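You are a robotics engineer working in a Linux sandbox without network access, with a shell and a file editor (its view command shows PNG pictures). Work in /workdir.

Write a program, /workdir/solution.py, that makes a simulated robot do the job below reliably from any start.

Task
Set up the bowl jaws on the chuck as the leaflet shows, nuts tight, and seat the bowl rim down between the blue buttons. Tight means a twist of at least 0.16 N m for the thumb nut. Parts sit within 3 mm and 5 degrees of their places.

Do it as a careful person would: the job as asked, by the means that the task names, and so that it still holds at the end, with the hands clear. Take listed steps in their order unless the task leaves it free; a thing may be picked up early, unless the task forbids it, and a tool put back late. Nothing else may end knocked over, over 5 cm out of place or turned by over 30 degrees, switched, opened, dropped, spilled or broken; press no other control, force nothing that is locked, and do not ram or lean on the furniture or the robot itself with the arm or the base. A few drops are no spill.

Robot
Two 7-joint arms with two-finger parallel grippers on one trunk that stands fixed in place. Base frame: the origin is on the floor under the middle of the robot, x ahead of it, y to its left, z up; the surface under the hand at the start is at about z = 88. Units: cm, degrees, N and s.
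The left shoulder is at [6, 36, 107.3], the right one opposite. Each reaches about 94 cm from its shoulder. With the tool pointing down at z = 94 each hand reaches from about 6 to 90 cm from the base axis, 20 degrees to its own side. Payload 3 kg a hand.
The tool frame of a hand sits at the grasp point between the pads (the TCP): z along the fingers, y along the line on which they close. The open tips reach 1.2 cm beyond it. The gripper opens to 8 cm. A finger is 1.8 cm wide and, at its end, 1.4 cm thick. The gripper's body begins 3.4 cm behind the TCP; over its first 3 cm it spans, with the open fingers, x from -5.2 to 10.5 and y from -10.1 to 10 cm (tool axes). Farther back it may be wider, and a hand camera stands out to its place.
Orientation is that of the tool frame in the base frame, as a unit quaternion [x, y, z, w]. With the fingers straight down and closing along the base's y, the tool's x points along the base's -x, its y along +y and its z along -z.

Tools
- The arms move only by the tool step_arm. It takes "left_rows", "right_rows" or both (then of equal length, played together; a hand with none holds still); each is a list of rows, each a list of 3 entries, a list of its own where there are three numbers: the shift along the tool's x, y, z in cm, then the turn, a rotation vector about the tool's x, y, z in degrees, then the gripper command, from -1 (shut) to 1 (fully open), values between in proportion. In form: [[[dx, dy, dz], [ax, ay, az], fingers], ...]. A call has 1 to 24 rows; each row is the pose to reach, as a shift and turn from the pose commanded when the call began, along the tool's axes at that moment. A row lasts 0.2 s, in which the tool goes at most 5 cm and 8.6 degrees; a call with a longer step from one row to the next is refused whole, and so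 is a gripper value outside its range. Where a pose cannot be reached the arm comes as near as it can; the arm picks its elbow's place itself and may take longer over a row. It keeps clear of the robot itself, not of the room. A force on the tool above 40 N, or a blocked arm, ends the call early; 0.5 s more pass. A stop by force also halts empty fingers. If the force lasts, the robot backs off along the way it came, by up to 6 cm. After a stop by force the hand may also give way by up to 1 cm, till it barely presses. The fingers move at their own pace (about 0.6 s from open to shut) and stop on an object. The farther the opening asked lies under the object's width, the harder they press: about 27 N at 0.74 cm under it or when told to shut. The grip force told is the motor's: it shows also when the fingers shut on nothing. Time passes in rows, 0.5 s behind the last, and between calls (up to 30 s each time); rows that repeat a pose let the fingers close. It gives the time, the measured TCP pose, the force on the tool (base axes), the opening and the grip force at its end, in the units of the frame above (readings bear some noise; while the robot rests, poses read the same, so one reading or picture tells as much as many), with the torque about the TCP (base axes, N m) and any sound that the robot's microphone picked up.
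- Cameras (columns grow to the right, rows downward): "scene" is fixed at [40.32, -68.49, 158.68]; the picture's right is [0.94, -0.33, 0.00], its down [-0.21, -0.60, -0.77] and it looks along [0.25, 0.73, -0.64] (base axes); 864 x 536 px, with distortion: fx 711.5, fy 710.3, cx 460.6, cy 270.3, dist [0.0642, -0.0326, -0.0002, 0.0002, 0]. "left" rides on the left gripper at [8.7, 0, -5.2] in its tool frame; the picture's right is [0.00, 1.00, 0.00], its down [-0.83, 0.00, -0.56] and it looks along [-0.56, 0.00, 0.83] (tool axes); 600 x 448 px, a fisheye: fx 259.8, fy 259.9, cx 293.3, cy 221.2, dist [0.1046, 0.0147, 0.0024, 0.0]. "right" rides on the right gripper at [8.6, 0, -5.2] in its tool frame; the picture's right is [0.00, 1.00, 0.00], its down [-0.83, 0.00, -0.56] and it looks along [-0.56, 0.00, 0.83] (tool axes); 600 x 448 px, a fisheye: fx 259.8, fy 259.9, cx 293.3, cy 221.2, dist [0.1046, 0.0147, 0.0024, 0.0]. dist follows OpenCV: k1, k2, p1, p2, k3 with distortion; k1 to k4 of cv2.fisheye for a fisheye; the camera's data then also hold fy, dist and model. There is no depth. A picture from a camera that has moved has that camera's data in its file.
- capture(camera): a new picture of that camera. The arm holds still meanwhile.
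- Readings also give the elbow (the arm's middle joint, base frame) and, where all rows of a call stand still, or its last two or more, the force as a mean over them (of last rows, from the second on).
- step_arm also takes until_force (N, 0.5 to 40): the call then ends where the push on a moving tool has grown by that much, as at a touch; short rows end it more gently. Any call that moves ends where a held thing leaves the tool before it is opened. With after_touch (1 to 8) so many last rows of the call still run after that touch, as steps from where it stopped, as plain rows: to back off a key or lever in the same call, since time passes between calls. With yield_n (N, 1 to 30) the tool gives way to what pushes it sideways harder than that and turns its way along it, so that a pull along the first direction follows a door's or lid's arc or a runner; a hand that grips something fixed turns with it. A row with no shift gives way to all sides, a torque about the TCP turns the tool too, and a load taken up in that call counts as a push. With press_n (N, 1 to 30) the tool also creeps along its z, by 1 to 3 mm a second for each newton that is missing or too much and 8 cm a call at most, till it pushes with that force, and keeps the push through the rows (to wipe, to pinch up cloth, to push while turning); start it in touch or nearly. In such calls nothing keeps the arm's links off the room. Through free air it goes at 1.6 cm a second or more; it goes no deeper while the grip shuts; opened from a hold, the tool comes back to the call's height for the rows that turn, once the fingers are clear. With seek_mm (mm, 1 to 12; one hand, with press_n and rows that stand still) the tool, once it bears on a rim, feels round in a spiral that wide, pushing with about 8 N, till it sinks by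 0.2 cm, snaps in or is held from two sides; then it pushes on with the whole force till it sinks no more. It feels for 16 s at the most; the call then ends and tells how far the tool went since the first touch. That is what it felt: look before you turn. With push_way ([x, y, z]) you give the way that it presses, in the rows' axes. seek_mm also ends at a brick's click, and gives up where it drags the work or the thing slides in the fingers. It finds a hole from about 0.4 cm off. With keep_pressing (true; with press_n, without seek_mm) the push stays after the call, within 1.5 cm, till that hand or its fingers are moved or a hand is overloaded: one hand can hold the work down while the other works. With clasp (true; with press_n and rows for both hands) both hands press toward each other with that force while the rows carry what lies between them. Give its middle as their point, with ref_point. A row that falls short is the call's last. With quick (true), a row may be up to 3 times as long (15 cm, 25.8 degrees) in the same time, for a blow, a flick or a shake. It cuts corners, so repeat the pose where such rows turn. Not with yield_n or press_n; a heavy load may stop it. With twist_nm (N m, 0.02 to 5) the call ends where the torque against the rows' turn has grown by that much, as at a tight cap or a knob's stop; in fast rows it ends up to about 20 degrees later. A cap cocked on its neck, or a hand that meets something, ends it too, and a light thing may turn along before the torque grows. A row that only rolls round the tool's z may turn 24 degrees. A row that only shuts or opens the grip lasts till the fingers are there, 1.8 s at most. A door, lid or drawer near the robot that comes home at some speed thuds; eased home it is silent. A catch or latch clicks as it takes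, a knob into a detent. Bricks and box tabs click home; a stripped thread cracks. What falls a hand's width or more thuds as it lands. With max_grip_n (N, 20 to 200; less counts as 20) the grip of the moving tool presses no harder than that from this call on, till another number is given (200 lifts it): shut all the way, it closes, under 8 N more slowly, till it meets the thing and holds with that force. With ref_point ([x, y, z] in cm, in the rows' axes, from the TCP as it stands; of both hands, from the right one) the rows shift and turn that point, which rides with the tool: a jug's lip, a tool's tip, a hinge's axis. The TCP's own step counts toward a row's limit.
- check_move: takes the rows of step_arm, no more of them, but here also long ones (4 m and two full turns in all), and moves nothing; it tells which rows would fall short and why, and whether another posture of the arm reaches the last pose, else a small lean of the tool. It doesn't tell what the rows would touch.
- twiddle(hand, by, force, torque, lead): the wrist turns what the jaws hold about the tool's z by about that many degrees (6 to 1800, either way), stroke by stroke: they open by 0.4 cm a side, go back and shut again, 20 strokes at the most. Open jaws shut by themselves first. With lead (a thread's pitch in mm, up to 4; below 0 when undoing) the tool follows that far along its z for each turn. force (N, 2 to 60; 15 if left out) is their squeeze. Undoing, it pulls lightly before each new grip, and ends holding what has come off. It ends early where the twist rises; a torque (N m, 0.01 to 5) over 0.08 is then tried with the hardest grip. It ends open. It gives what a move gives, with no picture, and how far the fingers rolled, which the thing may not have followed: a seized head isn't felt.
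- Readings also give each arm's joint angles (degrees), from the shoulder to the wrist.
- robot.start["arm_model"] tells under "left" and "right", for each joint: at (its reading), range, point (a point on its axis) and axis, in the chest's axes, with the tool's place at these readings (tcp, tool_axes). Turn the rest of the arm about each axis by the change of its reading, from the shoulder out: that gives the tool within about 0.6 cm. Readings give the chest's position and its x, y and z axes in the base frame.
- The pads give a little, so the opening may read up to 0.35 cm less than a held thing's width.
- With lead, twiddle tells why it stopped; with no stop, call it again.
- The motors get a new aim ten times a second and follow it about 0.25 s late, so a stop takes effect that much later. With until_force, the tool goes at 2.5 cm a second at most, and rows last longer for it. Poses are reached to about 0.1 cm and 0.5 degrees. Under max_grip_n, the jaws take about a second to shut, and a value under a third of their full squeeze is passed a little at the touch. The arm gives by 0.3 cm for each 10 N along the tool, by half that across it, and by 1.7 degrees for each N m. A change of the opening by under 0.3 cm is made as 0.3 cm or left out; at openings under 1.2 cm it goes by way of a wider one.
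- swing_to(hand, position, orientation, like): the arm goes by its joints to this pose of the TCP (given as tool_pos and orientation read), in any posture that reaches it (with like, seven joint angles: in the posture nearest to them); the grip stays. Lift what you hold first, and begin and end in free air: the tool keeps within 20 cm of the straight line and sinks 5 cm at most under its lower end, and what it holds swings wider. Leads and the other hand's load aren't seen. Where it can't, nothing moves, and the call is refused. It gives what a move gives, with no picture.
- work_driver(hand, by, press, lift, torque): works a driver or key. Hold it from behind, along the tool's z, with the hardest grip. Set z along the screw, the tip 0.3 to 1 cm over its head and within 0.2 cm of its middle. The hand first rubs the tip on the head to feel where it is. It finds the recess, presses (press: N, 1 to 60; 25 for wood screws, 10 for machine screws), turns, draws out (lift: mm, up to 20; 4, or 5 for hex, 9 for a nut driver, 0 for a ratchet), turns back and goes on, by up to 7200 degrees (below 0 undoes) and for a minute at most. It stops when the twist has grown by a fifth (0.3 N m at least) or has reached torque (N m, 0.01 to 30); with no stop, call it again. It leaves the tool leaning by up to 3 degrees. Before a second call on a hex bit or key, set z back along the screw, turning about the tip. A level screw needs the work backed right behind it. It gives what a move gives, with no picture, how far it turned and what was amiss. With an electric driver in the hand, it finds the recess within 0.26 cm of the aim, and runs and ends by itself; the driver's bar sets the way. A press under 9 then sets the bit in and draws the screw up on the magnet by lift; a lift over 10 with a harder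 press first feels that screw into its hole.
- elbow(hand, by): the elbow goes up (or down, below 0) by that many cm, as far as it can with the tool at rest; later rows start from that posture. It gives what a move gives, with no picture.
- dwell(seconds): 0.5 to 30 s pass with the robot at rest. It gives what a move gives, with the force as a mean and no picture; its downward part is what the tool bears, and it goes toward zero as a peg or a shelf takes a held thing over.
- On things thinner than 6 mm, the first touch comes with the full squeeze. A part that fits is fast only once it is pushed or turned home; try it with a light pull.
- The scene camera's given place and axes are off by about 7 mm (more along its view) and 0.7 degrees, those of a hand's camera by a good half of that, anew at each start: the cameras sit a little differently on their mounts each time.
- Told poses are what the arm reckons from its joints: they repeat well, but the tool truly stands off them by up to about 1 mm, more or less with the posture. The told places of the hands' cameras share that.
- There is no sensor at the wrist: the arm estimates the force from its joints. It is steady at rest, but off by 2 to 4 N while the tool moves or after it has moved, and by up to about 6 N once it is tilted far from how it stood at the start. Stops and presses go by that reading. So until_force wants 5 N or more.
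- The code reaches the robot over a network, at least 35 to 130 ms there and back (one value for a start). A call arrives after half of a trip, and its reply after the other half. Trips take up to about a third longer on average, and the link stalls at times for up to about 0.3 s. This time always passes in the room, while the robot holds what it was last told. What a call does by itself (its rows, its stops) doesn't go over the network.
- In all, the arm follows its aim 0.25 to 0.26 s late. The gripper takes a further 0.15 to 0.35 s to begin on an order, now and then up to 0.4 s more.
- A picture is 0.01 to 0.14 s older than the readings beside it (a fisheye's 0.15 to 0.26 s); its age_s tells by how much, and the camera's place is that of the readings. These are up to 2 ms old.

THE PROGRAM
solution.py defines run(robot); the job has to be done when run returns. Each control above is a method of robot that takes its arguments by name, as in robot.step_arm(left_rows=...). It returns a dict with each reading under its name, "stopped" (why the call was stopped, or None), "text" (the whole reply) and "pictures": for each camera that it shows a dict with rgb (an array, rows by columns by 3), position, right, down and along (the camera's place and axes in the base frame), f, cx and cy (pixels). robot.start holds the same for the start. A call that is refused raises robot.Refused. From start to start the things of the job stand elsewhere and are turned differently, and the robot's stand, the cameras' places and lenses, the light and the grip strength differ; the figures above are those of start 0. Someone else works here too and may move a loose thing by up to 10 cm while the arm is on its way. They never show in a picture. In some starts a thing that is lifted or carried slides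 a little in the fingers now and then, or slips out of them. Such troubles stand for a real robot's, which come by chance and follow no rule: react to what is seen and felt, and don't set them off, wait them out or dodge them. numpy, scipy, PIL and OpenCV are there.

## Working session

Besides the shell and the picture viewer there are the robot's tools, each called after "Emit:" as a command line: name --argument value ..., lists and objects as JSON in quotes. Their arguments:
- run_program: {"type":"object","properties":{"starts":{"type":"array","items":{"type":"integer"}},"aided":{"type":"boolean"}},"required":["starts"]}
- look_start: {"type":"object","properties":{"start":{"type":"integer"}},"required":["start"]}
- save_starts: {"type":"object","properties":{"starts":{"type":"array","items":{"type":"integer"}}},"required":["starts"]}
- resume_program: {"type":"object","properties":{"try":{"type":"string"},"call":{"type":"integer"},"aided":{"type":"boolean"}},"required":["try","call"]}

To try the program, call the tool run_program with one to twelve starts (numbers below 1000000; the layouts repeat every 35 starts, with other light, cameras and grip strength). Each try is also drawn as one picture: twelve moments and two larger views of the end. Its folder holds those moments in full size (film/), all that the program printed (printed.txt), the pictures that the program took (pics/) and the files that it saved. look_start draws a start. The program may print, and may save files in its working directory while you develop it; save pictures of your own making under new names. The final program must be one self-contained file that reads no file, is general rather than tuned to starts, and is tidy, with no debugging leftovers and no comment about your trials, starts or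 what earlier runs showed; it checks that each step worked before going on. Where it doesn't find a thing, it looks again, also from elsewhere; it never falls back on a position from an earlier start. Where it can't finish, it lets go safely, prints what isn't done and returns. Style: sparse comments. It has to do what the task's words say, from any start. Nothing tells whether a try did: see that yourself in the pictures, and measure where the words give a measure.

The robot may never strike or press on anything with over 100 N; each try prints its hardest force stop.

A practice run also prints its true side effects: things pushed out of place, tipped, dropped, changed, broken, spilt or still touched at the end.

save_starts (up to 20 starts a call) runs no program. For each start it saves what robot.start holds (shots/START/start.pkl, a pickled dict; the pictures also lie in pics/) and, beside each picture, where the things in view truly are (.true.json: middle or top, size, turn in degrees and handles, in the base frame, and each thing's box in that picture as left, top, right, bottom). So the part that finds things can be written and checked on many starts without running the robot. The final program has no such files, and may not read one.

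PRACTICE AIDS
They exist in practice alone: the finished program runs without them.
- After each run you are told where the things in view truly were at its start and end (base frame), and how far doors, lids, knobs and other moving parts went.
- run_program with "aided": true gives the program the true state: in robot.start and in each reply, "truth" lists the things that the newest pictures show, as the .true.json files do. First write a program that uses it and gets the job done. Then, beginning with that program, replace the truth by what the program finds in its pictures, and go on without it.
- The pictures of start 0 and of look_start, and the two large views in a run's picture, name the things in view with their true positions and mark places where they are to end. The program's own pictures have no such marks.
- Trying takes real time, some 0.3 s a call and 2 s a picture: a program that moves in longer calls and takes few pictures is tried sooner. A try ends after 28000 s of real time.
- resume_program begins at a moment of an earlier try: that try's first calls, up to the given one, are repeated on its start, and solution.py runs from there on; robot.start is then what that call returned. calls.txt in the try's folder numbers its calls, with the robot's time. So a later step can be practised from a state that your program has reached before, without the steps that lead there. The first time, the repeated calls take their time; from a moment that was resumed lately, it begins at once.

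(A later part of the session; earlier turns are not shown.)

```bash
cd /workdir && cat src/g_job.py
```

```text
# The job

PUSH = {'jaw': 9, 'nut': 8, 'button': 9, 'bowl': 10}
OUTLOOKS = [(-3, 30, 110, 0), (-3, 30, 97, 0), (-3, 30, 97, -130), (-3, 30, 110, -130),
            (-2, 2, 106, -100), (-2, 2, 106, 40)]
LOOKOUTS = [(-8, 14, 110, -20), (-8, 14, 110, -150), (-3, 36, 110, -130), (-3, 36, 110, 30), (-3, 36, 110, 95),
            (-18, 2, 102, 0), (6, 24, 102, -110), (6, 24, 102, 80)]


class Job:
    def __init__(self, robot):
        self.robot, self.bench = robot, None
        self.arms = {1: Arm(robot, 'left'), -1: Arm(robot, 'right')}
        self.active = self.arms[1]

    # Moving

    def feel(self, arm, stopped=None):
        """Ends the step if the held thing is gone or the arm was stopped."""
        if arm.load and arm.read('width') < WIDTH[arm.load.kind] - .7:
            kind, arm.load = arm.load.kind, None
            raise Mishap(f'a {kind} slipped out of the fingers')
        if stopped:
            raise Mishap(stopped)

    def move(self, arm, path, step=1.6, **options):
        self.feel(arm, arm.follow(path, step, **options))

    def lift(self, arm):
        if arm.way and arm.way[0][2] > arm.pose[2]:
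            self.move(arm, [np.r_[arm.pose[:2], arm.way[0][2], arm.pose[3:]]], .8)

    def leave(self, arm):
        if arm.way:
            self.lift(arm)
            self.move(arm, [pose for pose in arm.way if pose[2] > arm.pose[2] - .5])
            arm.way = None

    def travel(self, arm, goal, opening=None):
        other = self.arms[-arm.side]
        if goal is not arm.home and norm(other.pose - other.home) > 3:
            self.travel(other, other.home)
        self.leave(arm)
        self.active, opening = arm, arm.opening if opening is None else opening
        for clearance in CLEARANCES + (0,):
            path = Room(self.bench, arm.side, clearance).crossing(arm.pose, goal, opening, arm.load)
            if path:
                return self.move(arm, path, 4, opening=opening)
        away = np.r_[(2 * arm.pose[:2] + arm.home[:2]) / 3, max(114, arm.pose[2]), arm.pose[3:]]
        self.move(arm, [shifted(arm.pose, 3 * UP), away], until_force=15)
        raise Mishap('no free way for the arm')

    def enter(self, arm, way, opening=None):
        self.travel(arm, way[2], opening)
        arm.way = way
        self.move(arm, way[1::-1])

    def outlook(self, arm, ahead, aside, z, yaw):
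        """A picture from a spot that is given from the chuck, toward the arm's own side."""
        home = shoulder(arm.side)[:2]
        spot = self.bench.chuck.p[:2] + [ahead, aside * arm.side] - home
        spot = home + spot * min(1, 74 / norm(spot))
        room = Room(self.bench, arm.side, CLEARANCES[0])
        poses = [np.r_[spot, z + rise, easy_yaw(arm.side, np.r_[spot, z], yaw * arm.side), 0, 0] for rise in range(9)]
        pose = next((pose for pose in poses if room.free(pose, 8)), None)
        if pose is None:
            return []
        self.travel(arm, pose, 8)
        return [arm.look()]

    # Looking

    def survey(self):
        views = {side: [arm.view(self.robot.start['pictures'][arm.name])] for side, arm in self.arms.items()}
        for side, arm in self.arms.items():
            arm.eye.wood = wood_colour(views[side][0])
        chuck = find_chuck(views[1] + views[-1])
        for side, arm in self.arms.items():
            if chuck.score < GOOD['chuck']:
                self.move(arm, [[55, 18 * side, 118, -30 * side, 0, 0]], 4)
                chuck = find_chuck([arm.look()])
                self.move(arm, [arm.home], 4)
        if chuck.score < GOOD['chuck']:
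            raise GiveUp('the chuck was not found')
        self.bench = bench = Bench(chuck, find_leaflet(views[1] + views[-1], chuck))
        chucks = {}
        for side in (-1, 1):
            for spots in (OUTLOOKS, LOOKOUTS[:4]):
                views[side] += [view for spot in spots for view in self.outlook(self.arms[side], *spot)]
                matches = calibrate(views[side])
                LOG('calibration', side, matches, self.arms[side].eye.mount.round(2))  # dev
                if matches > 40:
                    break
            near = sorted(views[side], key=lambda v: norm(v.p - chuck.p))
            near = [v for v in near if v.sees(chuck.cloud).mean() > .7][:3]
            chucks[side] = fit(near, fit(near, chuck, (.8, .8, 0, 0, 0, 2)), (.1, .1, 0, 0, 0, .5))
            LOG('  ', SHOW(chucks[side]))  # dev
        bench.chuck = chucks[self.nearer().side]
        for side, arm in self.arms.items():
            arm.eye.offset = np.clip(bench.chuck.p - chucks[side].p, -.15, .15)
            arm.resync()
            for view in views[side]:
                view.aim(arm.eye.mount, arm.eye.offset)
        bench.leaflet = find_leaflet(views[1][:2] + views[-1][:2], bench.chuck)
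        LOG(SHOW(bench.leaflet))  # dev
        for kind in ('bowl', 'jaw', 'button', 'nut'):
            if not bench.discover(kind, views[1] + views[-1]) and not self.search(kind):
                print(f'Not every {kind} is in sight.')
        bench.take_stock()

    def nearer(self):
        return min(self.arms.values(), key=lambda arm: norm(shoulder(arm.side) - self.bench.chuck.p))

    def search(self, kind):
        """Looks from one spot after another till no thing of that kind is missing."""
        first = self.active
        self.leave(first)
        if self.bench.discover(kind, [first.look()]):
            return True
        return any(self.bench.discover(kind, self.outlook(arm, *spot))
                   for spots in (LOOKOUTS[:3], LOOKOUTS[3:]) for arm in (first, self.arms[-first.side]) for spot in spots)

    def regard(self, arm):
        """Measures how the thing sits in the fingers."""
        view = arm.look()
        arm.resync()
        p, R = arm.tool
        held = arm.load.mapped(p, R)
        near, far = fit([view], held, (.12, .03, .12, 0, 2.5, .5), R), fit([view], held, (.4, .03, .4, 0, 14, .5), R, 14)
        seen = far if far.score > near.score + .04 else near
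        LOG('  in hand', (seen.held_by(p, R).middle - arm.load.middle).round(2), 'tilt', round(upright_tilt(seen.held_by(p, R)) - upright_tilt(arm.load), 1), round(near.score, 2), round(far.score, 2))  # dev
        if seen.score > .8 * GOOD[seen.kind]:
            arm.load = seen.held_by(p, R)

    def sits(self, views, place):
        """Whether the views show a thing in that place; None if they cannot show it."""
        views = [v for v in views if v.sees(place.cloud).mean() > .5 and self.bench.line_free(v.p, place)]
        if not views:
            return None
        sway = {'jaw': (.05, 1, 1.5), 'nut': (.03, 0, 0), 'button': (.05, 2, 0), 'bowl': (.15, 1.5, 0)}[place.kind]
        seen = fit(views, place, (sway[0], sway[0], .2, sway[1], sway[1], sway[2]))
        off = seen.middle - place.middle
        LOG('  sits', SHOW(seen), off.round(2))  # dev
        return bool(seen.score > .8 * GOOD[place.kind] and norm(off[:2]) < .3
                    and abs(off[2]) < (.16 if place.kind == 'nut' else .28) and seen.lean < (2.5 if sway[2] else 5))

    def inspect(self, kind):
        """Looks the finished step over from two sides, and measures the jaws for what goes on them."""
        bench = self.bench
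        views = [view for spot in OUTLOOKS[-2:] for view in self.outlook(self.nearer(), *spot)]
        if kind == 'nut':
            jaws = [fit(views, jaw, (.04, .04, 0, 0, 0, 1.2)) for jaw in bench.mounted('jaw')]
            bench.fitted = jaws + bench.mounted('nut')
            LOG('jaws', [SHOW(j) for j in jaws])  # dev
        for thing in bench.mounted(kind) + bench.mounted('button') * (kind == 'bowl'):
            if self.sits(views, thing) is False:
                bench.fitted.remove(thing)
                raise Mishap(f'a {thing.kind} does not sit in its place')

    # Handling

    def pick(self, arm, thing, grip):
        bench, pose = self.bench, grip.pose
        thing.failures += 1
        self.enter(arm, grip.way, grip.opening)
        view = arm.look()
        arm.resync()
        if bench.line_free(view.p, thing):
            seen = bench.refit([view], thing, .3)
            LOG('  before grip', SHOW(seen), (seen.p - thing.p).round(2))  # dev
            if seen.score < GOOD[thing.kind] or norm(seen.middle - thing.middle) > .7:
                bench.loose.remove(thing)
                bench.discover(thing.kind, [view])
                raise Mishap(f'a {thing.kind} is not where it was')
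            spin = spin_of(seen.R @ thing.R.T)[2]
            pose = np.r_[seen.p + turn(spin * UP) @ (pose[:3] - thing.p), pose[3] + spin, pose[4:]]
            thing.p, thing.R = seen.p, seen.R
        self.move(arm, [np.r_[pose[:2], arm.pose[2], pose[3:]], pose], .5, until_force=12)
        arm.fingers(0)
        bench.loose.remove(thing)
        if abs(arm.read('width') + .12 - grip.width) > .35:
            arm.fingers(grip.opening)
            raise Mishap(f'the fingers missed a {thing.kind}')
        arm.load, arm.origin = taken(thing, *arm.tool), Seat(pose, grip.way, thing)

    def release(self, arm, width):
        arm.load = None
        arm.fingers(opening_for(width))

    def lay_down(self, arm, width):
        """Sets the held thing on the table, or back where it came from."""
        self.lift(arm)
        self.regard(arm)
        seats = (Planner(self.bench, clearance).lay_down(arm.side, arm.load, width, places)
                 for places in (self.bench.vacant(arm.load.kind), []) for clearance in CLEARANCES)
        seat = next(filter(None, seats), arm.origin)
        self.enter(arm, seat.way)
        self.move(arm, [shifted(seat.pose, .6 * UP)], .5, until_force=12)
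        arm.follow([shifted(seat.pose, -.05 * UP)], .2, until_force=7)
        self.feel(arm)
        if seat.place:
            laid = arm.load.mapped(*arm.tool)
            self.bench.loose.append(settled(laid) if seat is not arm.origin else seat.place)
        self.release(arm, width)

    def mount(self, arm, place):
        """Puts the held thing in its place; if it will not go in, it stays in the hand."""
        kind = place.kind
        for _ in range(4):
            seats = (Planner(self.bench, clearance).seat(arm.side, arm.load, place) for clearance in CLEARANCES)
            seat = next(filter(None, seats), None)
            if not seat:
                return
            self.enter(arm, seat.way)
            self.regard(arm)
            pose = seat_pose(arm.side, arm.load, place, seat.pose)
            if norm(pose[:3] - seat.pose[:3]) < .8 and abs(pose - seat.pose)[3:].max() < 6 and self.insert(arm, pose):
                break
        else:
            return
        self.release(arm, WIDTH[kind])
        if kind == 'nut':
            self.screw(arm, place, pose)
        else:
            self.lift(arm)
            if self.sits([arm.look()], place) is False:
                raise Mishap(f'a {kind} did not stay in its place')
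        self.bench.fitted.append(place)

    def insert(self, arm, pose):
        kind = arm.load.kind
        above = shifted(pose, (ENTRY[kind] + .3) * UP)
        self.move(arm, [np.r_[above[:2], arm.pose[2], above[3:]], above], .5, until_force=12)
        for attempt in range(3):
            if attempt == 1:
                arm.press(PUSH[kind], seek_mm=4)
            else:
                arm.press(PUSH[kind], [arm.pose] * int(7 + 3.2 * ENTRY[kind]))
            self.feel(arm)
            if kind == 'nut':
                self.swivel(arm, np.arange(1, 23) * 8, 5)
            elif kind != 'button' and .25 < arm.pose[2] - pose[2] < 2.5:
                self.swivel(arm, 5 * np.sin(np.arange(1, 25) * np.pi / 8), 3)
            LOG('  depth', round(arm.pose[2] - pose[2], 2))  # dev
            if arm.pose[2] - pose[2] < .25:
                return True
            if kind == 'nut':
                self.swivel(arm, np.arange(1, 23) * -8, 5)
        return False

    def swivel(self, arm, angles, which):
        """Presses the held thing down while the yaw (3) or roll (5) turns it about its own middle."""
        middle = arm.load.mapped(*arm.tool).middle
        poses = arm.pose + np.outer(angles, np.arange(6) == which)
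        poses[:, :3] = middle - axes(poses) @ arm.load.middle
        arm.press(PUSH[arm.load.kind], poses)
        self.feel(arm)

    def screw(self, arm, place, start):
        """Runs the nut down in long strokes, then tightens it."""
        lowest_grip = BOSS + 1.55 + 3 * np.sin(np.radians(-start[4]))
        for stroke in range(22):
            arm.pose = np.r_[place.middle - .9 * axes(start)[:, 2], start[3:5], arm.pose[5]]
            arm.pose[2] = max(start[2] - .08 * stroke, lowest_grip)
            self.feel(arm, arm.roll(start[5]))
            arm.fingers(WIDTH['nut'] - .3)
            if arm.read('width') < WIDTH['nut'] - .27:
                arm.fingers(opening_for(WIDTH['nut']))
                raise Mishap('the nut is not on its stud')
            stiff = arm.roll(start[5] + STROKE, twist_nm=.25)
            arm.fingers(opening_for(WIDTH['nut']))
            if stroke >= 7 or stiff and stroke >= 5:
                self.feel(arm, arm.roll(start[5] + STROKE / 2))
                tight = arm.twiddle(by=180, force=30, torque=.3, lead=1)
                if tight and ('twist' in tight or 'too hard' in tight):
                    self.lift(arm)
                    if self.sits([arm.look()], place) is not False:
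                        return
                    self.move(arm, [np.r_[arm.pose[:2], lowest_grip, arm.pose[3:]]], .5, until_force=12)
        raise GiveUp('a nut does not run down its stud')

    # The steps

    def fetch(self, kind):
        bench = self.bench
        if len(bench.known(kind)) < COUNT[kind]:
            self.search(kind)
        found = plan(bench, kind)
        if not found:
            bench.loose = [t for t in bench.loose if t.kind != kind]
            self.search(kind)
            found = plan(bench, kind)
        if not found:
            raise GiveUp(f'no further {kind} is in sight and within reach')
        thing, grip, place = found
        LOG('FETCH', SHOW(thing), grip.side, grip.pose.round(1), 'to', place and place.middle.round(2))  # dev
        arm = self.arms[grip.side]
        try:
            self.pick(arm, thing, grip)
            if place:
                self.mount(arm, place)
        finally:
            self.empty(arm, grip.width)

    def empty(self, arm, width):
        for _ in range(3):
            if arm.load:
                with contextlib.suppress(Mishap):
                    self.lay_down(arm, width)

    def missing(self):
        return {kind: COUNT[kind] - len(self.bench.mounted(kind) if self.bench else []) for kind in COUNT}

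    def assemble(self):
        checked = set()
        for _ in range(70):
            kind = next((k for k, n in self.missing().items() if n or k not in checked), None)
            if not kind:
                return
            try:
                if self.missing()[kind]:
                    checked.discard(kind)
                    self.fetch(kind)
                else:
                    self.inspect(kind)
                    checked.add(kind)
            except Mishap as mishap:
                print(f'Trying again: {mishap}.'[:110])
                LOG('MISHAP', mishap)  # dev
        raise GiveUp('too many tries')

    def clear(self):
        for arm in (self.active, self.arms[-self.active.side]):
            for _ in range(3):
                with contextlib.suppress(Mishap):
                    self.travel(arm, arm.home)
                    break


def run(robot):
    job = Job(robot)
    try:
        job.survey()
        job.assemble()
        print('Jaws, nuts, buttons and bowl are in place.')
    except (GiveUp, Mishap, robot.Refused) as reason:
        print(f'Stopped: {reason}. Not fitted:', ', '.join(f'{n} x {k}' for k, n in job.missing().items() if n))
    if job.bench:
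        job.clear()
```

```bash
cd /workdir && cat src/e_bench.py src/f_plan.py
```

```text
# The bench: what is where

GOOD = {'jaw': .31, 'chuck': .35, 'nut': .55, 'button': .55, 'bowl': .45}
ATTITUDES = {
    'nut': [(np.eye(3), .6)] + [(turn(UP * a) @ turn([0, 90, 0]), 1.08) for a in range(0, 180, 45)],
    'button': [(np.eye(3), .92), (turn([180, 0, 0]), .93)]
              + [(turn(UP * a) @ turn([0, 90, 0]), .88) for a in range(0, 360, 45)],
}


def with_middle(kind, middle, R):
    return Thing(kind, middle - R @ MIDDLE[kind], R)


def settled(thing):
    """The thing as it rests once it is let go on the table."""
    if thing.kind == 'button':
        return with_middle('button', np.r_[thing.middle[:2], TABLE + .88],
                           turn(UP * bearing(thing.R[:, 2])) @ turn([0, 90, 0]))
    return with_middle(thing.kind, np.r_[thing.middle[:2], TABLE + MIDDLE[thing.kind][2]], turn(UP * thing.yaw))


class Bench:
    def __init__(self, chuck, leaflet):
        self.chuck, self.leaflet, self.rack = chuck, leaflet, None
        self.loose, self.fitted, self.ground = [], [], None

    def things(self):
        return [self.chuck, self.leaflet] + [self.rack] * bool(self.rack) + self.loose + self.fitted

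    def known(self, kind):
        return [t for t in self.loose + self.fitted if t.kind == kind]

    def mounted(self, kind):
        return [t for t in self.fitted if t.kind == kind]

    def from_chuck(self, point):
        return norm((point - self.chuck.p)[:2])

    def line_free(self, eye, thing):
        large = [t for t in self.things() if t.kind not in ('nut', 'button', 'rack')
                 and (t.kind != thing.kind or norm(t.middle - thing.middle) > 4)]
        ray, points = thing.middle - eye, np.vstack([t.cloud for t in large]) - eye
        along = points @ ray / norm(ray)
        off = norm(np.cross(points, ray), axis=1) / norm(ray)
        return not ((off < .9) & (along > 0) & (along < norm(ray) - 2.5)).any()

    def refit(self, views, thing, shift):
        """The thing as it fits the nearest clear views, if it rests as before."""
        views = [v for v in views if v.sees(thing.cloud).mean() > .5 and self.line_free(v.p, thing)]
        spin = 8 * shift if thing.kind == 'jaw' else 15 * thing.lying
        return fit(sorted(views, key=lambda v: norm(v.p - thing.middle))[:3], thing, (shift, shift, 0, 0, 0, spin))

    def postures(self, kind, view, pixel):
        """The ways in which a nut or button seen at this pixel may be resting, the usual one first."""
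        on_plate = self.mounted('jaw') and self.from_chuck(view.on_level(pixel, PLATE + .8)) < JAW_R
        on_rack = self.rack and (abs((view.on_level(pixel, RACK + .8) - self.rack.p) @ self.rack.R)[:2] < (5, 10)).all()
        supports = [RACK] * bool(on_rack or kind == 'button' and not self.rack) + [TABLE] + [PLATE] * bool(on_plate)
        return [with_middle(kind, view.on_level(pixel, z + height), R)
                for z in supports for R, height in ATTITUDES[kind]
                if not (kind == 'button' and R[2, 2] > .5 and z == TABLE)
                and (self.rack or z == TABLE or R[2, 2] > .5)]

    def identify(self, views, guesses):
        """The guess that fits best; the upright posture wins a near tie."""
        found = []
        for guess in guesses:
            found.append(self.refit(views, guess, 1.2 if guess.kind == 'bowl' else .5))
            if found[0].score > .82:
                break
        return max(found, key=lambda t: t.score + .06 * (t.lean < 10))

    def candidates(self, kind, views):
        if kind == 'jaw':
            low, high = self.chuck.p[:2] + [-26, -55], self.chuck.p[:2] + [42, 55]
            for score, x, y, yaw in match_shape(views, kind, [SECTOR], TABLE + .8, range(-180, 180, 8), low, high)[:20]:
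                if score > .45:
                    yield [Thing(kind, (x, y, TABLE), turn(UP * yaw))]
            return
        for view in views:
            mask = np.uint8((view.mask(kind) > .5) & (view.clear > 0))
            for thing in self.known(kind):
                hull = cv2.convexHull(view.project(thing.cloud).astype(np.int32))
                cv2.fillConvexPoly(mask, hull, 0)
                cv2.polylines(mask, [hull], True, 0, 4)
            _, _, stats, centres = cv2.connectedComponentsWithStats(cv2.morphologyEx(mask, cv2.MORPH_OPEN, None))
            for area, pixel in zip(stats[1:, cv2.CC_STAT_AREA], centres[1:]):
                place = view.on_level(pixel, TABLE + MIDDLE[kind][2])
                size = np.sqrt(area) * norm(place - view.p) / view.f[0]
                if kind == 'bowl' and 7 < size < 20:
                    yield [with_middle(kind, place, np.eye(3))]
                elif kind != 'bowl' and .9 < size < 6 and norm(place - view.p) < 65:
                    yield self.postures(kind, view, pixel)

    def discover(self, kind, views):
        """Adds things of that kind that the views show and that are not known yet; True if none is missing."""
        apart, found = {'jaw': 5., 'bowl': 10.}.get(kind, 1.5), []
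        for guesses in self.candidates(kind, views):
            guesses = [g for g in guesses if self.from_chuck(g.p) < 65 and g.middle[0] > self.chuck.p[0] - 22]
            if guesses and (kind == 'jaw' or all(norm(g.middle - t.middle) > apart for g in guesses for t in found)):
                thing = self.identify(views, guesses)
                found += [thing] * bool(thing.score > GOOD[kind])
        for thing in sorted(found, key=lambda t: -t.score):
            others = self.known(kind)
            if len(others) < COUNT[kind] and all(norm(thing.middle - t.middle) > apart for t in others):
                self.loose.append(thing)
                LOG('  found', SHOW(thing))  # dev
        return len(self.known(kind)) == COUNT[kind]

    def take_stock(self):
        """Notes the buttons' rack, and the stretch of table on which parts have been seen to lie."""
        standing = np.float32([t.p[:2] for t in self.loose if t.kind == 'button' and t.lean < 10])
        if len(standing) > 4:
            centre, (a, b), angle = cv2.minAreaRect(standing)
            self.rack = Thing('rack', (*centre, TABLE), turn(UP * (angle + 90 * (a > b))))
        self.ground = cv2.convexHull(np.float32(np.vstack([t.cloud[:, :2] for t in self.loose + [self.chuck]])))

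    def on_ground(self, points):
        return all(cv2.pointPolygonTest(self.ground, (float(x), float(y)), False) > 0 for x, y, _ in points)

    def places(self, kind):
        """Where things of that kind belong, in the order that leaves the most room for the rest."""
        if kind == 'jaw':
            places = [Thing(kind, self.chuck.p + UP * (SLIDE - TABLE), self.chuck.R @ turn(UP * a))
                      for a in range(0, 360, 90)]
        elif kind == 'nut':
            places = [Thing(kind, jaw.carry(polar(STUD_R, 0, BOSS - SLIDE))) for jaw in self.places('jaw')]
        elif kind == 'button':
            places = [Thing(kind, jaw.carry(polar(HOLE_R, a, PLATE - SLIDE)))
                      for jaw in self.mounted('jaw') for a in (-22.5, 22.5)]
        else:
            places = [Thing(kind, np.mean([button.p for button in self.places('button')], 0))]
        rest = [t.p for t in self.loose if t.kind == kind == 'button'] or [UP]
        return sorted(places, key=lambda t: -norm(t.middle - min(rest, key=self.from_chuck)))

    def vacant(self, kind):
        return [place for place in self.places(kind) if all(norm(place.middle - t.middle) > 2 for t in self.mounted(kind))]


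# Planning: where a hand fits

TILTS = (0, 8, -8, 15, -15, 22, -22, 28, -28, 34, -32, -35, -38, 40, 45, 50, 55)
WIDTH = {'jaw': 2., 'nut': 2.16, 'button': 1.76, 'bowl': 5.}
TIP_LEVEL = {'jaw': 1.05, 'nut': .22, 'button': .35, 'bowl': 6.35}
ENTRY = {'jaw': 3.5, 'nut': .95, 'button': .7, 'bowl': 1.85}
CAMERA = np.array([8.65, 0, -5.2])
STROKE, THREAD = 290, .55
CLEARANCES = (1.2, .6, .25)

Grip = namedtuple('Grip', 'side pose width opening way')
Seat = namedtuple('Seat', 'pose way place')


def opening_for(width):
    return width + (1.1 if width < 3 else 1.6)


def lowest(R, low, high):
    """How far below the TCP the boxes reach."""
    side = -abs(R[2, 1]) * high[:, 1]
    return (np.minimum(low * R[2], high * R[2])[:, ::2].sum(1) + side).min()


class Room:
    """The free space round the bench's things, for one arm."""

    def __init__(self, bench, side, clearance, skip=None):
        self.bench, self.side, self.clearance = bench, side, clearance
        things = [t for t in bench.things() if t is not skip]
        self.cloud = np.vstack([t.cloud for t in things])
        self.top = max(t.cloud[:, 2].max() for t in things if t is not bench.leaflet)
        self.tree = cKDTree(self.cloud)

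    def free(self, poses, opening, load=None):
        poses = np.atleast_2d(poses)
        fine, wrists = reachable(self.side, poses, .3 + .25 * self.clearance)
        if not fine.all() or wrists[:, 2].min() < TABLE + 8 or self.tree.query(wrists)[0].min() < 8:
            return False
        boxes = hand_boxes(opening)
        margins = np.c_[[.08, .15] + [self.clearance] * (len(boxes) - 2)]
        low, high = boxes[:, 0] - margins, boxes[:, 1] + margins
        held = load.cloud[::2] if load else None
        for pose, R in zip(poses, axes(poses)):
            bottom = pose[2] + lowest(R, low, high)
            points = (self.cloud[self.cloud[:, 2] > bottom] - pose[:3]) @ R
            points[:, 1] = abs(points[:, 1])
            points = points[((points > low.min(0)) & (points < high.max(0))).all(1)][:, None]
            if bottom < TABLE or ((points > low) & (points < high)).all(2).any():
                return False
            if load:
                points = held @ R.T + pose[:3]
                if points[:, 2].min() < TABLE + .2 or self.tree.query(points, distance_upper_bound=2)[0].min() < .55:
                    return False
        return True

    def passable(self, path, opening, load=None):
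        return self.free(np.vstack([between(a, b, 1., 5) for a, b in zip(path, path[1:])])[::-1], opening, load)

    def way_out(self, contact, rises, opening, load=None):
        """Poses that lead from a contact straight up to a hover and on to the travelling height."""
        if not self.free(contact, opening):
            return None
        R = axes(contact)
        boxes = hand_boxes(opening)
        depth = min(lowest(R, boxes[:, 0], boxes[:, 1]), (load.cloud @ R[2]).min() if load else 0)
        outward = polar(1, bearing(contact[:3] - self.bench.chuck.p))
        homeward, backward = polar(1, bearing(shoulder(self.side) - contact[:3])), polar(1, bearing(-R[:, 2]))
        moves = [0 * UP, 3 * homeward, 9 * homeward, 4 * outward, 8 * outward, -5 * R[:, 2], 6 * backward, 11 * backward]
        for rise in rises:
            hover = shifted(contact, rise * UP)
            if not self.passable([contact, hover], opening):
                continue
            for move in moves if rise >= 2 else moves[-3:]:
                aside = shifted(hover, move)
                gate = shifted(aside, UP * max(0., self.top + 2 - depth - aside[2]))
                if self.passable([hover, aside, gate], opening, load):
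                    return [hover, aside, gate]
        return None

    def crossing(self, a, b, opening, load=None):
        """Poses from a to b above the work, or by way of the free air before the robot."""
        inward = polar(1, bearing(shoulder(self.side) - (a + b)[:3] / 2))
        routes = []
        for lift in (0 * UP, 3 * UP + 4 * inward, 7 * UP + 10 * inward):
            routes += [[shifted((a + b) / 2, lift)], [shifted(a, lift), shifted(b, lift)]]
        routes.append([np.r_[(q[:2] + shoulder(self.side)[:2] * .4) / 1.4, 114, q[3], 0, q[5]] for q in (a, b)])
        routes.append([shifted(a, 5 * UP), *routes[-1], shifted(b, 5 * UP)])
        return next(([*via, b] for via in routes if self.passable([a, *via, b], opening, load)), None)


def fingertip_drop(tilt):
    return 1.2 * abs(np.cos(np.radians(tilt))) + .9 * abs(np.sin(np.radians(tilt)))


def upright_tilt(load):
    """The hand's tilt at which the held thing stands upright."""
    return np.degrees(np.arctan2(load.R[0, 2], -load.R[2, 2]))


def resting_tilt(load):
    """The hand's tilt at which the held thing can be laid on the table."""
    tilt = upright_tilt(load) + 90 * (load.kind == 'button')
    return (tilt + 45) % 180 - 45 if load.kind in ('nut', 'button') else tilt


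def holds(thing, tilt):
    """Ways to take the thing with that tilt, as (TCP, yaw, width, cost)."""
    width, drop = WIDTH[thing.kind], fingertip_drop(tilt) * UP
    if thing.kind == 'jaw':
        return [(thing.carry(polar(x, 0, TIP_LEVEL['jaw'])) + drop, thing.yaw + yaw + flip, width, cost)
                for x, yaw, width, cost in ((STUD_R, 0, width, 0), (3.4, 90, 4.14, 25)) for flip in (0, 180)]
    if thing.lying:
        along = fingertip_drop(90 - abs(tilt)) - .5 if thing.kind == 'button' else 0
        point = thing.middle + along * thing.R[:, 2] + drop - UP * (width / 2 - .22)
        return [(point, bearing(thing.R[:, 2]) + flip, width, 0) for flip in (0, 180)]
    point = thing.middle + drop + UP * (TIP_LEVEL[thing.kind] - MIDDLE[thing.kind][2])
    shorts = (0, .5 * np.sign(tilt)) if abs(tilt) > 25 else (0,)
    asides = (0, 2.3, -2.3) if abs(tilt) > 20 and thing.kind == 'nut' else (0,)
    return [(point + polar(short, yaw) + polar(aside, yaw + 90), yaw, width, 40 * abs(short) + 15 * abs(aside))
            for short, aside, yaw in itertools.product(shorts, asides, range(0, 360, 10))]


def taken(thing, p, R):
    """The thing in the tool frame once the fingers have drawn it to their middle."""
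    load = thing.held_by(p, R)
    return load if thing.kind == 'jaw' else load.nudged([0, -load.middle[1], 0])


def seat_pose(side, load, place, like):
    """The hand pose that puts the held thing in its place, with the yaw of another pose if that is free."""
    angles = like[3:] if load.kind == 'nut' else np.array([like[3], upright_tilt(load), 0])
    if load.kind == 'jaw':
        yaw = angles[0] + place.yaw - bearing(axes(np.r_[0, 0, 0, angles]) @ load.R[:, 0])
        angles[0] = easy_yaw(side, place.middle, yaw)
    middle = place.middle + UP * THREAD * (load.kind == 'nut')
    return np.r_[middle - axes(np.r_[0, 0, 0, angles]) @ load.middle, angles]


class Planner:
    """Chooses how to take one thing and where the hand then puts it."""

    def __init__(self, bench, clearance, thing=None):
        self.bench, self.clearance, self.seats, self.patience = bench, clearance, {}, 150
        self.rooms = {side: Room(bench, side, clearance, thing) for side in (1, -1)}

    def options(self, thing, tilts=TILTS):
        """Hand poses on the thing that are within reach, the easiest first, as (side, pose, width)."""
        found = []
        for side, tilt in itertools.product((1, -1), tilts):
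            ways = holds(thing, tilt)
            poses = np.array([[*point, easy_yaw(side, point, yaw), tilt, 0] for point, yaw, _, _ in ways])
            for pose, fine, (_, _, width, cost) in zip(poses, reachable(side, poses, .3)[0], ways):
                cost += abs(tilt) + abs(pose[3] - bearing(pose[:3] - shoulder(side)) + 20 * side) / 30
                cost += norm(self.bench.chuck.p - shoulder(side)) / 4 + rng.uniform(0, 12 * thing.failures)
                found += [(cost, side, pose, width)] * bool(fine)
        return [option[1:] for option in sorted(found, key=lambda option: option[0])]

    def grip(self, thing, side, pose, width):
        R, load = axes(pose), taken(thing, pose[:3], axes(pose))
        opening = opening_for(width) + 2 * norm(load.p - thing.held_by(pose[:3], R).p)
        way = self.rooms[side].way_out(pose, (3.2, 2.2, 4.5, 1.35), opening, load)
        if way and (self.clearance < 1 or self.bench.line_free(way[0][:3] + R @ CAMERA, thing)):
            return Grip(side, pose, width, opening, way)
        return None

    def seat(self, side, load, place):
        room, opening, tilt = self.rooms[side], opening_for(WIDTH[load.kind]), upright_tilt(load)
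        heading = bearing(place.middle - shoulder(side))
        if load.kind == 'nut':
            likes = [(heading, -lean, 45 * side - STROKE / 2) for lean in range(7)] * bool(abs(tilt) < 7)
        elif load.kind == 'jaw':
            likes = [(heading, 0, 0)] * bool(abs(load.R[1, 0]) < .5)
        else:
            likes = [(heading + side * a, 0, 0) for a in sorted(range(-195, 106, 15), key=lambda a: abs(a + 20))]
        for like in likes:
            pose = seat_pose(side, load, place, np.r_[0, 0, 0, like])
            way = room.way_out(pose, [max(2, ENTRY[load.kind] + .9)], opening, load)
            if way and (load.kind != 'nut' or room.passable([pose, pose + [0, 0, 0, 0, 0, STROKE]], opening)):
                return Seat(pose, way, place)
        return None

    def direct(self, thing, places):
        """A grip from which the thing can go straight to one of the places, and that place."""
        if thing.lean > (135 if thing.kind == 'button' else 45):
            return None
        options = self.options(thing, (0,) if thing.kind == 'nut' else TILTS)
        options = [option for option in options if option[2] == WIDTH[thing.kind]]
        blocked = set()
        for place, (i, (side, pose, width)) in itertools.product(places, enumerate(options)):
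            load = taken(thing, pose[:3], axes(pose))
            key = id(place), side, round(upright_tilt(load)), round(load.R[0, 0]) * (thing.kind == 'jaw')
            if i not in blocked and self.seats.get(key, True):
                self.seats[key] = self.seats.get(key) or self.seat(side, load, place)
                if self.seats[key]:
                    grip = self.grip(thing, side, pose, width)
                    if grip:
                        return grip, place
                    blocked.add(i)
        return None

    def lay_down(self, side, load, width, places):
        """A free spot on the table from which the held thing can be taken to one of the places, if any."""
        room, wanted, tries = self.rooms[side], resting_tilt(load), 0
        tilt = np.clip(wanted, -38, 45)
        spots = level_grid(self.bench.chuck.p - 50, self.bench.chuck.p + 50, TABLE, 4).reshape(-1, 3)
        spots = [s for s in spots if self.bench.on_ground([s]) and self.bench.from_chuck(s) > 16]
        nearer = min((shoulder(1), shoulder(-1)), key=lambda s: norm(s - self.bench.chuck.p))
        spots.sort(key=lambda s: max(norm(s - shoulder(side)), norm(s - nearer), 66) - min(room.tree.query(s)[0], 9))
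        for spot, a in itertools.product(spots, sorted(range(-195, 106, 30), key=abs)):
            pose = np.array([0, 0, 0, bearing(spot - shoulder(side)) + side * a, tilt, 0])
            R = axes(pose)
            pose[:3] = spot - R @ load.middle
            pose[2] = TABLE + max(-(load.cloud @ R[2]).min(), fingertip_drop(tilt) + .12)
            laid = load.mapped(pose[:3], R)
            if not self.bench.on_ground(laid.cloud[::7]) or room.tree.query(laid.cloud)[0].min() < 2.5:
                continue
            way = room.way_out(pose, [3.2], opening_for(width), load)
            if way and (abs(tilt - wanted) > 5 or not places or self.direct(laid, places)):
                return Seat(pose, way, laid if abs(tilt - wanted) <= 5 else None)
            tries, self.patience = tries + bool(way), self.patience - bool(way)
            if tries > 40 or self.patience < 0:
                break
        return None

    def relay(self, thing, places):
        """A grip from which the thing can be laid down in a handier place or posture."""
        tried = set()
        for side, pose, width in self.options(thing):
            key = side, pose[4], width
            grip = key not in tried and self.patience > 0 and self.grip(thing, side, pose, width)
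            if grip:
                if self.lay_down(side, taken(thing, pose[:3], axes(pose)), width, places):
                    return grip, None
                tried.add(key)
        return None


def plan(bench, kind):
    """The next thing to fetch, its grip and its place; no place if it has to be laid down first."""
    things = [t for t in bench.loose if t.kind == kind]
    things.sort(key=lambda t: (t.failures, not t.lying, -bench.from_chuck(t.p) if kind == 'button' else t.middle[0]))
    places, (wide, fair, tight) = bench.vacant(kind), CLEARANCES
    for clearance, how in ((wide, 'direct'), (fair, 'direct'), (wide, 'relay'), (fair, 'relay'),
                           (tight, 'direct'), (tight, 'relay')):
        for thing in things:
            if how == 'direct' or clearance == tight or kind != 'button' or thing.lean > 45:
                found = getattr(Planner(bench, clearance, thing), how)(thing, places)
                if found:
                    return thing, *found
    return None
```

```bash
cd /workdir && cat src/b_vision.py src/c_find.py; cat dev/hooks.py dev/lg.sh dev/build.py; ls runs | tail -5
```

```text
# Vision

class Eye:
    """A hand camera's mounting error, its arm's offset and the colour in which it sees the table."""

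    def __init__(self):
        self.mount, self.offset, self.wood = np.zeros(6), np.zeros(3), np.zeros(3)


class View:
    def __init__(self, picture, eye, tool, width):
        self.picture, self.eye, self.tool, self.width = picture, eye, tool, width
        u, _, v = np.linalg.svd(np.array([picture[k] for k in ('right', 'down', 'along')]).T)
        self.told_p, self.told_R = np.array(picture['position'], float), u @ v
        self.f = np.array([picture['f'], picture['fy']])
        self.c = np.array([picture['cx'], picture['cy']])
        self.lens = np.r_[np.array(picture['dist'], float)[3::-1], 1]
        rgb = np.asarray(picture['rgb'], np.float32)
        self.logs = [np.log(cv2.GaussianBlur(rgb, (0, 0), s) + 8) for s in (.6, 1.5)]
        self.masks = {}
        self.aim(np.zeros(6), np.zeros(3))
        self.clear = np.zeros(rgb.shape[:2], np.uint8)
        cv2.circle(self.clear, tuple(int(c) for c in self.c), 318, 1, -1)
        self.clear[:3] = self.clear[:, :3] = self.clear[:, -3:] = self.clear[388:] = 0
        for (low, high), side in itertools.product(hand_boxes(width)[:2], (1, -1)):
            corners = np.array(list(itertools.product(*zip(low, high)))) * [1, side, 1]
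            hull = cv2.convexHull(self.project(corners @ tool[1].T + tool[0]).astype(np.int32))
            cv2.fillConvexPoly(self.clear, hull, 0)
        self.aim(eye.mount, eye.offset)

    def aim(self, mount, offset):
        self.p = self.told_p + self.told_R @ mount[:3] + offset
        self.R = self.told_R @ turn(mount[3:])

    def project(self, points):
        q = (points - self.p) @ self.R
        r = np.hypot(q[..., 0], q[..., 1]) + 1e-9
        angle = np.minimum(np.arctan2(r, q[..., 2]), 1.7)
        return q[..., :2] * (angle * np.polyval(self.lens, angle ** 2) / r)[..., None] * self.f + self.c

    def rays(self, pixels):
        m = (np.asarray(pixels, float) - self.c) / self.f
        r = norm(m, axis=-1, keepdims=True) + 1e-9
        table = np.linspace(0, 1.7, 600)
        angle = np.interp(r, table * np.polyval(self.lens, table ** 2), table)
        return np.concatenate([m / r * np.sin(angle), np.cos(angle)], -1) @ self.R.T

    def on_level(self, pixels, z):
        ray = self.rays(pixels)
        return self.p + ray * (z - self.p[2]) / np.minimum(ray[..., 2:], -1e-3)

    def sees(self, points):
        return sample(self.clear, self.project(points).reshape(1, -1, 2), cv2.INTER_NEAREST)[0] > 0

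    def plan(self, image, grid):
        """The image as seen from above on a grid of points, and where it is not hidden by the hand."""
        pixels = self.project(grid)
        return sample(image, pixels), sample(self.clear, pixels, cv2.INTER_NEAREST) > 0

    def mask(self, kind):
        """How much each pixel has the colour of that kind of thing, from 0 to 1."""
        if kind not in self.masks:
            r, g, b = np.moveaxis(self.logs[0] - self.eye.wood, 2, 0)
            value = {'button': lambda: (b - r - .6) / .45,
                     'nut': lambda: np.minimum((g - b - .5 * np.maximum(r - g, 0) - .12) / .35, (.5 - r + g) / .2),
                     'bowl': lambda: np.minimum((r - g - .08) / .2, (g - b + .02) / .08),
                     'jaw': lambda: np.minimum((b - r - .05) / .12, (.95 - b + r) / .15),
                     'chuck': lambda: (-.4 - r) / .9,
                     'wood': lambda: np.minimum((.18 - abs(b - r)) / .08, (g + .9) / .3)}[kind]()
            self.masks[kind] = np.clip(value, 0, 1).astype(np.float32)
        return self.masks[kind]

    def contrast(self, kind, pixels, across, outline):
        """How clearly an edge runs through each pixel; outline samples must have the colour inside."""
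        logs = self.logs[int(norm(across[0]) > 1.8)]
        step = norm(sample(logs, pixels + across) - sample(logs, pixels - across), axis=-1)
        value = .7 * step / (step + .25)
        if outline:
            mask, pixels, across = self.mask(kind), pixels[:, :outline], across[:outline]
            value[:, :outline] += sample(mask, pixels - across) - sample(mask, pixels + across)
            value[:, :outline] *= .65
        return value


def sample(image, pixels, how=cv2.INTER_LINEAR):
    return cv2.remap(image, np.ascontiguousarray(pixels, np.float32), None, how)


def level_grid(low, high, z, step):
    x, y = np.meshgrid(np.arange(low[0], high[0], step), np.arange(low[1], high[1], step), indexing='ij')
    return np.dstack([x, y, np.full_like(x, z)])


def visible_edges(view, thing):
    """Model points that should lie on edges, their normals in the picture and how many are outline."""
    edges = EDGES[thing.kind]
    points, tangents = thing.carry(edges[:, :3]), edges[:, 3:6] @ thing.R.T
    toward = (view.p - points) / norm(view.p - points, axis=1, keepdims=True)
    keep = (edges[:, 6:] @ thing.R.T * toward).sum(1) > .15
    points, tangents, outline = points[keep], tangents[keep], 0
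    if thing.kind in RINGS:
        rings = thing.carry(RINGS[thing.kind])
        hull = rings[cv2.convexHull(view.project(rings).astype(np.float32), returnPoints=False)[:, 0]]
        sides = np.roll(hull, -1, 0) - hull
        run = np.r_[0, np.cumsum(norm(view.project(hull + sides) - view.project(hull), axis=1))]
        outline = 60
        at = np.interp((np.arange(outline) + .5) / outline * run[-1], run, np.arange(len(run)))
        i = at.astype(int)
        points = np.vstack([hull[i] + sides[i] * (at - i)[:, None], points])
        tangents = np.vstack([sides[i], tangents])
    along = view.project(points + .01 * tangents) - view.project(points)
    normals = along[:, ::-1] * [1, -1] / (norm(along, axis=1, keepdims=True) + 1e-12)
    seen = view.sees(points)
    return points[seen], normals[seen], int(seen[:outline].sum())


def fit(views, thing, spread, frame=np.eye(3), rounds=10, tries=240):
    """Moves a copy of the thing onto the pictures' edges. spread: doubt in its shift and turn."""
    spread = np.array(spread, float)
    x, sigma = np.zeros(6), spread.copy()
    for k in range(rounds + 1):
        now = thing.nudged(frame @ x[:3], frame @ x[3:])
        steps = sigma * rng.standard_normal((tries if k < rounds else 1, 6))
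        steps[0] = 0
        total, count = np.zeros(len(steps)), 0
        for view in views:
            points, normals, outline = visible_edges(view, now)
            if len(points) < 15:
                continue
            pixels, arm = view.project(points), np.radians(points - now.middle)
            moves = np.array([np.broadcast_to(a, arm.shape) for a in frame.T] + [np.cross(a, arm) for a in frame.T])
            slope = (view.project(points + .01 * moves) - pixels) / .01
            gap = np.clip(.6 * np.sqrt(((slope * sigma[:, None, None]) ** 2).sum(0).mean()), 1.2, 4)
            gap = gap if k < rounds else 1.5
            total += view.contrast(thing.kind, pixels + np.tensordot(steps, slope, 1), normals * gap, outline).sum(1)
            count += len(points)
        total /= max(count, 1)
        if k == rounds or not count:
            now.score = total[0]
            return now
        total -= .004 * (((x + steps) / np.maximum(spread, 1e-9)) ** 2).sum(1)
        best = steps[np.argsort(-total)[:tries // 12]]
        x, sigma = x + best.mean(0), .25 * sigma + .85 * best.std(0)


def wood_colour(view):
    logs, clear = view.plan(view.logs[1], level_grid((58, -25), (86, 35), TABLE, .5))
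    logs = logs[clear]
    return np.median(logs - logs[:, 1:2], 0) + np.median(logs[:, 1])


def grain(view):
    """Features of the table's grain: their places on the table, pixels and descriptors."""
    step, foot = .07, view.p[:2] + .6 * view.R[:2, 2] * (view.p[2] - TABLE)
    grid = level_grid(foot - 30, foot + 30, TABLE, step)
    logs, clear = view.plan(view.logs[0].mean(2), grid)
    bare = cv2.erode(np.uint8(clear & (view.plan(view.mask('wood'), grid)[0] > .3)), np.ones((13, 13)))
    detail = np.clip(128 + 900 * (logs - cv2.GaussianBlur(logs, (0, 0), 14)), 0, 255).astype(np.uint8)
    keys, descriptors = cv2.SIFT_create(2500, contrastThreshold=.02).detectAndCompute(detail, bare)
    if len(keys) < 2:
        return None
    places = np.array([[*(grid[0, 0, :2] + step * np.array(k.pt[::-1])), TABLE] for k in keys])
    return places, view.project(places), descriptors


def calibrate(views):
    """Finds the mounting error under which all views agree on the table's grain."""
    features, pairs = [grain(v) for v in views], []
    for (i, a), (j, b) in itertools.combinations(enumerate(features), 2):
        if a and b:
            near = cv2.compare(norm(a[0][:, None, :2].astype(np.float32) - b[0][:, :2].astype(np.float32), axis=2),
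                               1.6, cv2.CMP_LT)
            found = [m for m in cv2.BFMatcher().knnMatch(a[2], b[2], k=2, mask=near) if len(m) == 2]
            good = [(m.queryIdx, m.trainIdx) for m, n in found if m.distance < min(.65 * n.distance, 260)]
            if len(good) >= 8:
                pairs.append((views[i], a[1][[g[0] for g in good]], views[j], b[1][[g[1] for g in good]]))

    def misfit(mount):
        for view in views:
            view.aim(mount, view.eye.offset)
        parts = [mount / [.3, .3, .3, .4, .4, .4] * .3]
        for a, at_a, b, at_b in pairs:
            middle = (a.on_level(at_a, TABLE) + b.on_level(at_b, TABLE)) / 2
            parts += [(a.project(middle) - at_a).ravel(), (b.project(middle) - at_b).ravel()]
        return np.concatenate(parts)

    mount = np.zeros(6)
    for scale in (2., .4):
        mount = least_squares(misfit, mount, bounds=(-2, 2), loss='cauchy', f_scale=scale).x
    views[0].eye.mount = mount
    return int((abs(misfit(mount)[6:]) < .5).sum() // 4)


def match_shape(views, kind, polygons, z, angles, low, high, border=1.4, step=.35):
    """Places of a flat shape of the kind's colour on other ground, best first, as (score, x, y, yaw)."""
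    grid, half = level_grid(np.array(low) - 25, np.array(high) + 25, z, step), int(24 / step)
    total, weight = 0, 1e-6
    for view in views:
        mask, clear = view.plan(1 - view.mask('wood') if kind == 'leaflet' else view.mask(kind), grid)
        near = clear * (view.p[2] - z) / norm(grid - view.p, axis=2) ** 3
        total, weight = total + mask * near, weight + near
    image, scores = np.float32(total / weight), []
    for angle in angles:
        shape = np.zeros((2 * half + 1,) * 2, np.float32)
        for polygon in polygons:
            corners = np.array(polygon) @ turn(UP * angle)[:2, :2].T / step + half
            cv2.fillPoly(shape, [np.int32(corners[:, ::-1] * 16)], 1., shift=4)
        around = cv2.dilate(shape, cv2.getStructuringElement(cv2.MORPH_ELLIPSE, (2 * int(border / step) + 1,) * 2))
        around -= shape
        if kind == 'leaflet':
            around[half + np.int32(np.arange(-half, half + 1) * -np.tan(np.radians(angle)) + 2 / step)
                   < np.arange(2 * half + 1)[:, None]] = 0
        scores.append(cv2.matchTemplate(image, shape / shape.sum() - around / around.sum(), cv2.TM_CCORR))
    best, which = np.max(scores, 0), np.argmax(scores, 0)
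    peaks = np.argwhere(best == cv2.dilate(best, np.ones((2 * int(3 / step) + 1,) * 2)))
    found = [(best[i, j], *grid[i + half, j + half, :2], angles[which[i, j]]) for i, j in peaks]
    return sorted(found, reverse=True)


def find_chuck(views):
    cross = [rectangle(-7.5, -1.2, 1.1), rectangle(1.2, 7.5, 1.1)]
    cross += [np.array(p)[:, ::-1] for p in cross]
    guesses = match_shape(views, 'chuck', cross, SLIDE, range(-45, 45, 9), (50, -35), (95, 40))[:3]
    found = [Thing('chuck', (x, y, TABLE), turn(UP * yaw)) for _, x, y, yaw in guesses]
    return max((fit([v], c, (.8, .8, 0, 0, 0, 5)) for c in found for v in views), key=lambda c: c.score)


def find_leaflet(views, chuck):
    low, high = chuck.p[:2] + [12, -30], chuck.p[:2] + [28, 30]
    _, x, y, yaw = match_shape(views, 'leaflet', [rectangle(0, 2, 21)], TABLE, range(-12, 13, 2), low, high, 2.5)[0]
    guesses = [Thing('leaflet', (x, y + d, TABLE), turn(UP * yaw)) for d in range(-9, 10, 2)]
    return max((fit(views, g, (.6, 1., 0, 0, 0, 2)) for g in guesses), key=lambda g: g.score)


import pickle as _pickle, time as _time
np.set_printoptions(suppress=True, linewidth=200)
_LINES = []
_VIEWS = []
def LOG(*a):
    line = ' '.join(str(x) for x in a)
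    _LINES.append(line)
    if globals().get('LOGFILE'):
        open(LOGFILE, 'a').write(line + '\n')
    elif globals().get('VERBOSE'):
        print(line)
def NOTES(r):
    return ' | '.join(l for l in r['text'].split('\n') if l.strip() and not l.startswith(('time', 'left_', 'right_', 'chest', 'pictures', 'left joints', 'right joints', 'stops so far')))[:260]
def SHOW(t):
    return f'{t.kind} p={t.p.round(2)} yaw={t.yaw:.1f} lean={t.lean:.1f} s={t.score:.2f}'
def KEEP(arm, picture):
    if globals().get('LOGFILE'):
        p, R = arm.tool
        n = len(_VIEWS); _VIEWS.append(0)
        _pickle.dump(dict(name=arm.name, picture=picture, tool=(p - arm.eye.offset, R), width=arm.read('width'), eye=vars(arm.eye)), open(f'v{n:03d}.pkl', 'wb'))
        LOG('    view', n, arm.name)
# usage: lg.sh dir width -> compact log without plain moves
sed -E "s/'push_way': \[[^]]*\]//; s/(left|right) joints allow[^]]*\]( \| )?//; s/stops so far[^|]*(\| )?//; s/ +$//" runs/$1/log.txt | grep -vE "^    view|^    [lr] [0-9.]+ [0-9]+ .*\{\} .* w [0-9.]+$|^  found" | sed -E "s/  +/ /g" | cut -c1-${2:-190}
import sys,glob
src=''.join(open(f).read() for f in sorted(glob.glob('/workdir/src/[a-z]_*.py')))
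if sys.argv[1:]==['final']:
    src=''.join(l for l in src.splitlines(True) if not l.rstrip().endswith('# dev'))
else:
    src+=open('/workdir/dev/hooks.py').read()+"LOGFILE='log.txt'\n"+''.join(open(f).read() for f in sys.argv[1:])
compile(src,'solution.py','exec'); open('/workdir/solution.py','w').write(src); print(len(src.splitlines()),'lines')
017_start33
017_start6
018_start0
019_start0
019_start11
```

```bash
cd /workdir && sh dev/lg.sh 019_start11 230 | awk '/FETCH nut/{n++} n==2' | head -50
```

```text
FETCH nut p=[ 76.77 -42.47 88. ] yaw=0.0 lean=0.0 s=0.87 -1 [ 76.8 -42.5 89.4 20. 0. 0. ] to [75.63 -9.33 99.5 ]
 before grip nut p=[ 76.78 -42.43 88. ] yaw=0.0 lean=0.0 s=0.89 [0.01 0.03 0. ]
 r 404.5 11 [ 76.78 -42.43 89.42 20. 0. 0. ] {'until_force': 12} err [ 0.06 0.03 -0.09] [ 0.1 -0.1 -0. ] F [1.4, -0.4, 2.0] w 3.16
 in hand [-0.04 0.06 -0. ] tilt 1.6 0.85 0.86
 r 419.9 6 [ 75.58 -9.29 102.02 20.96 0. -190. ] {'until_force': 12} err [-0.01 -0.02 0. ] [-0. 0.1 0.1] F [0.8, -0.6, 2.2] w 2.09
 r 422.5 10 [ 75.58 -9.29 102.02 20.96 0. -190. ] {'press_n': 8, } err [-0.05 -0.04 -1.2 ] [0.1 0.1 0.1] F [0.0, -0.7, 4.8] w 2.06
 r 427.4 22 [ 75.64 -9.41 100.82 20.96 0. -14. ] {'press_n': 8, } err [ 0.02 0.17 -0.05] [-0. 0.1 -0.1] F [-2.6, 0.0, 7.6] w 2.06
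 depth 0.0
 r 436.8 15 [ 75.63 -9.33 100.77 20.96 0. 100. ] {'twist_nm': 0.25} err [-0.01 -0.13 -0.42] [ 0. -0.3 0.1] F [-1.2, 1.0, 1.7] w 2.0
 r 446.0 15 [ 75.63 -9.33 100.69 20.96 0. 100. ] {'twist_nm': 0.25} err [-0.06 0.22 -0.47] [0.2 0.1 0.2] F [-2.6, 5.2, 1.7] w 2.0
 r 458.1 15 [ 75.63 -9.33 100.61 20.96 0. 100. ] {'twist_nm': 0.25} err [-0.01 -0.09 -0.42] [ 0.1 0.1 -0.1] F [-4.1, 1.4, 1.3] w 2.0
 r 467.7 15 [ 75.63 -9.33 100.53 20.96 0. 100. ] {'twist_nm': 0.25} err [-0.05 0.18 -0.39] [0.1 0.1 0.2] F [-1.1, 4.5, 0.9] w 2.0
 r 477.2 15 [ 75.63 -9.33 100.45 20.96 0. 100. ] {'twist_nm': 0.25} err [-0.05 0.11 -0.31] [ 0.1 0.2 -0.2] F [0.9, 5.5, 2.6] w 2.0
 r 487.5 15 [ 75.63 -9.33 100.45 20.96 0. 100. ] {'twist_nm': 0.25} err [-0.03 0.09 -0.31] [0.2 0. 0.2] F [-1.8, 4.3, 2.8] w 2.0
 r 497.4 15 [ 75.63 -9.33 100.45 20.96 0. 100. ] {'twist_nm': 0.25} err [-0. -0.12 -0.32] [0.1 0.1 0.2] F [-0.4, 0.1, 2.8] w 2.0
 r 505.2 15 [ 75.63 -9.33 100.45 20.96 0. 100. ] {'twist_nm': 0.25} err [ 0.07 -0.19 -0.33] [ 1.000e-01 -1.000e-01 1.696e+02] F [0.3, -1.9, 2.0] w 2.06 stopped in row 6 (right hand): the torque grew by the amount asked; the comman
 twiddle 535.1 [ 75.57 -9.37 100.16] fingers rolled: 180.0 | strokes: 4
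 r 540.3 15 [ 75.63 -9.33 100.45 20.96 0. 100. ] {'twist_nm': 0.25} err [ 0.07 -0.02 -0.08] [ 1.000e-01 -1.000e-01 1.324e+02] F [-0.6, -0.3, 2.5] w 2.09 stopped in row 5 (right hand): the torque grew by the amount asked; the comma
 twiddle 564.7 [ 75.58 -9.33 100.47] fingers rolled: 180.0 | strokes: 3
 r 575.5 15 [ 75.63 -9.33 100.45 20.96 0. 100. ] {'twist_nm': 0.25} err [-0.01 0. -0.06] [ 0. -0. -0.1] F [0.8, -1.2, 1.7] w 2.09
 twiddle 590.5 [ 75.6 -9.28 100.42] fingers rolled: 1.0 | strokes: 2 | stopped: the twist at the wrist rose to the torque asked for
 sits nut p=[75.59 -9.31 98.91] yaw=0.0 lean=0.0 s=0.83 [-0.04 0.02 0.01]
```

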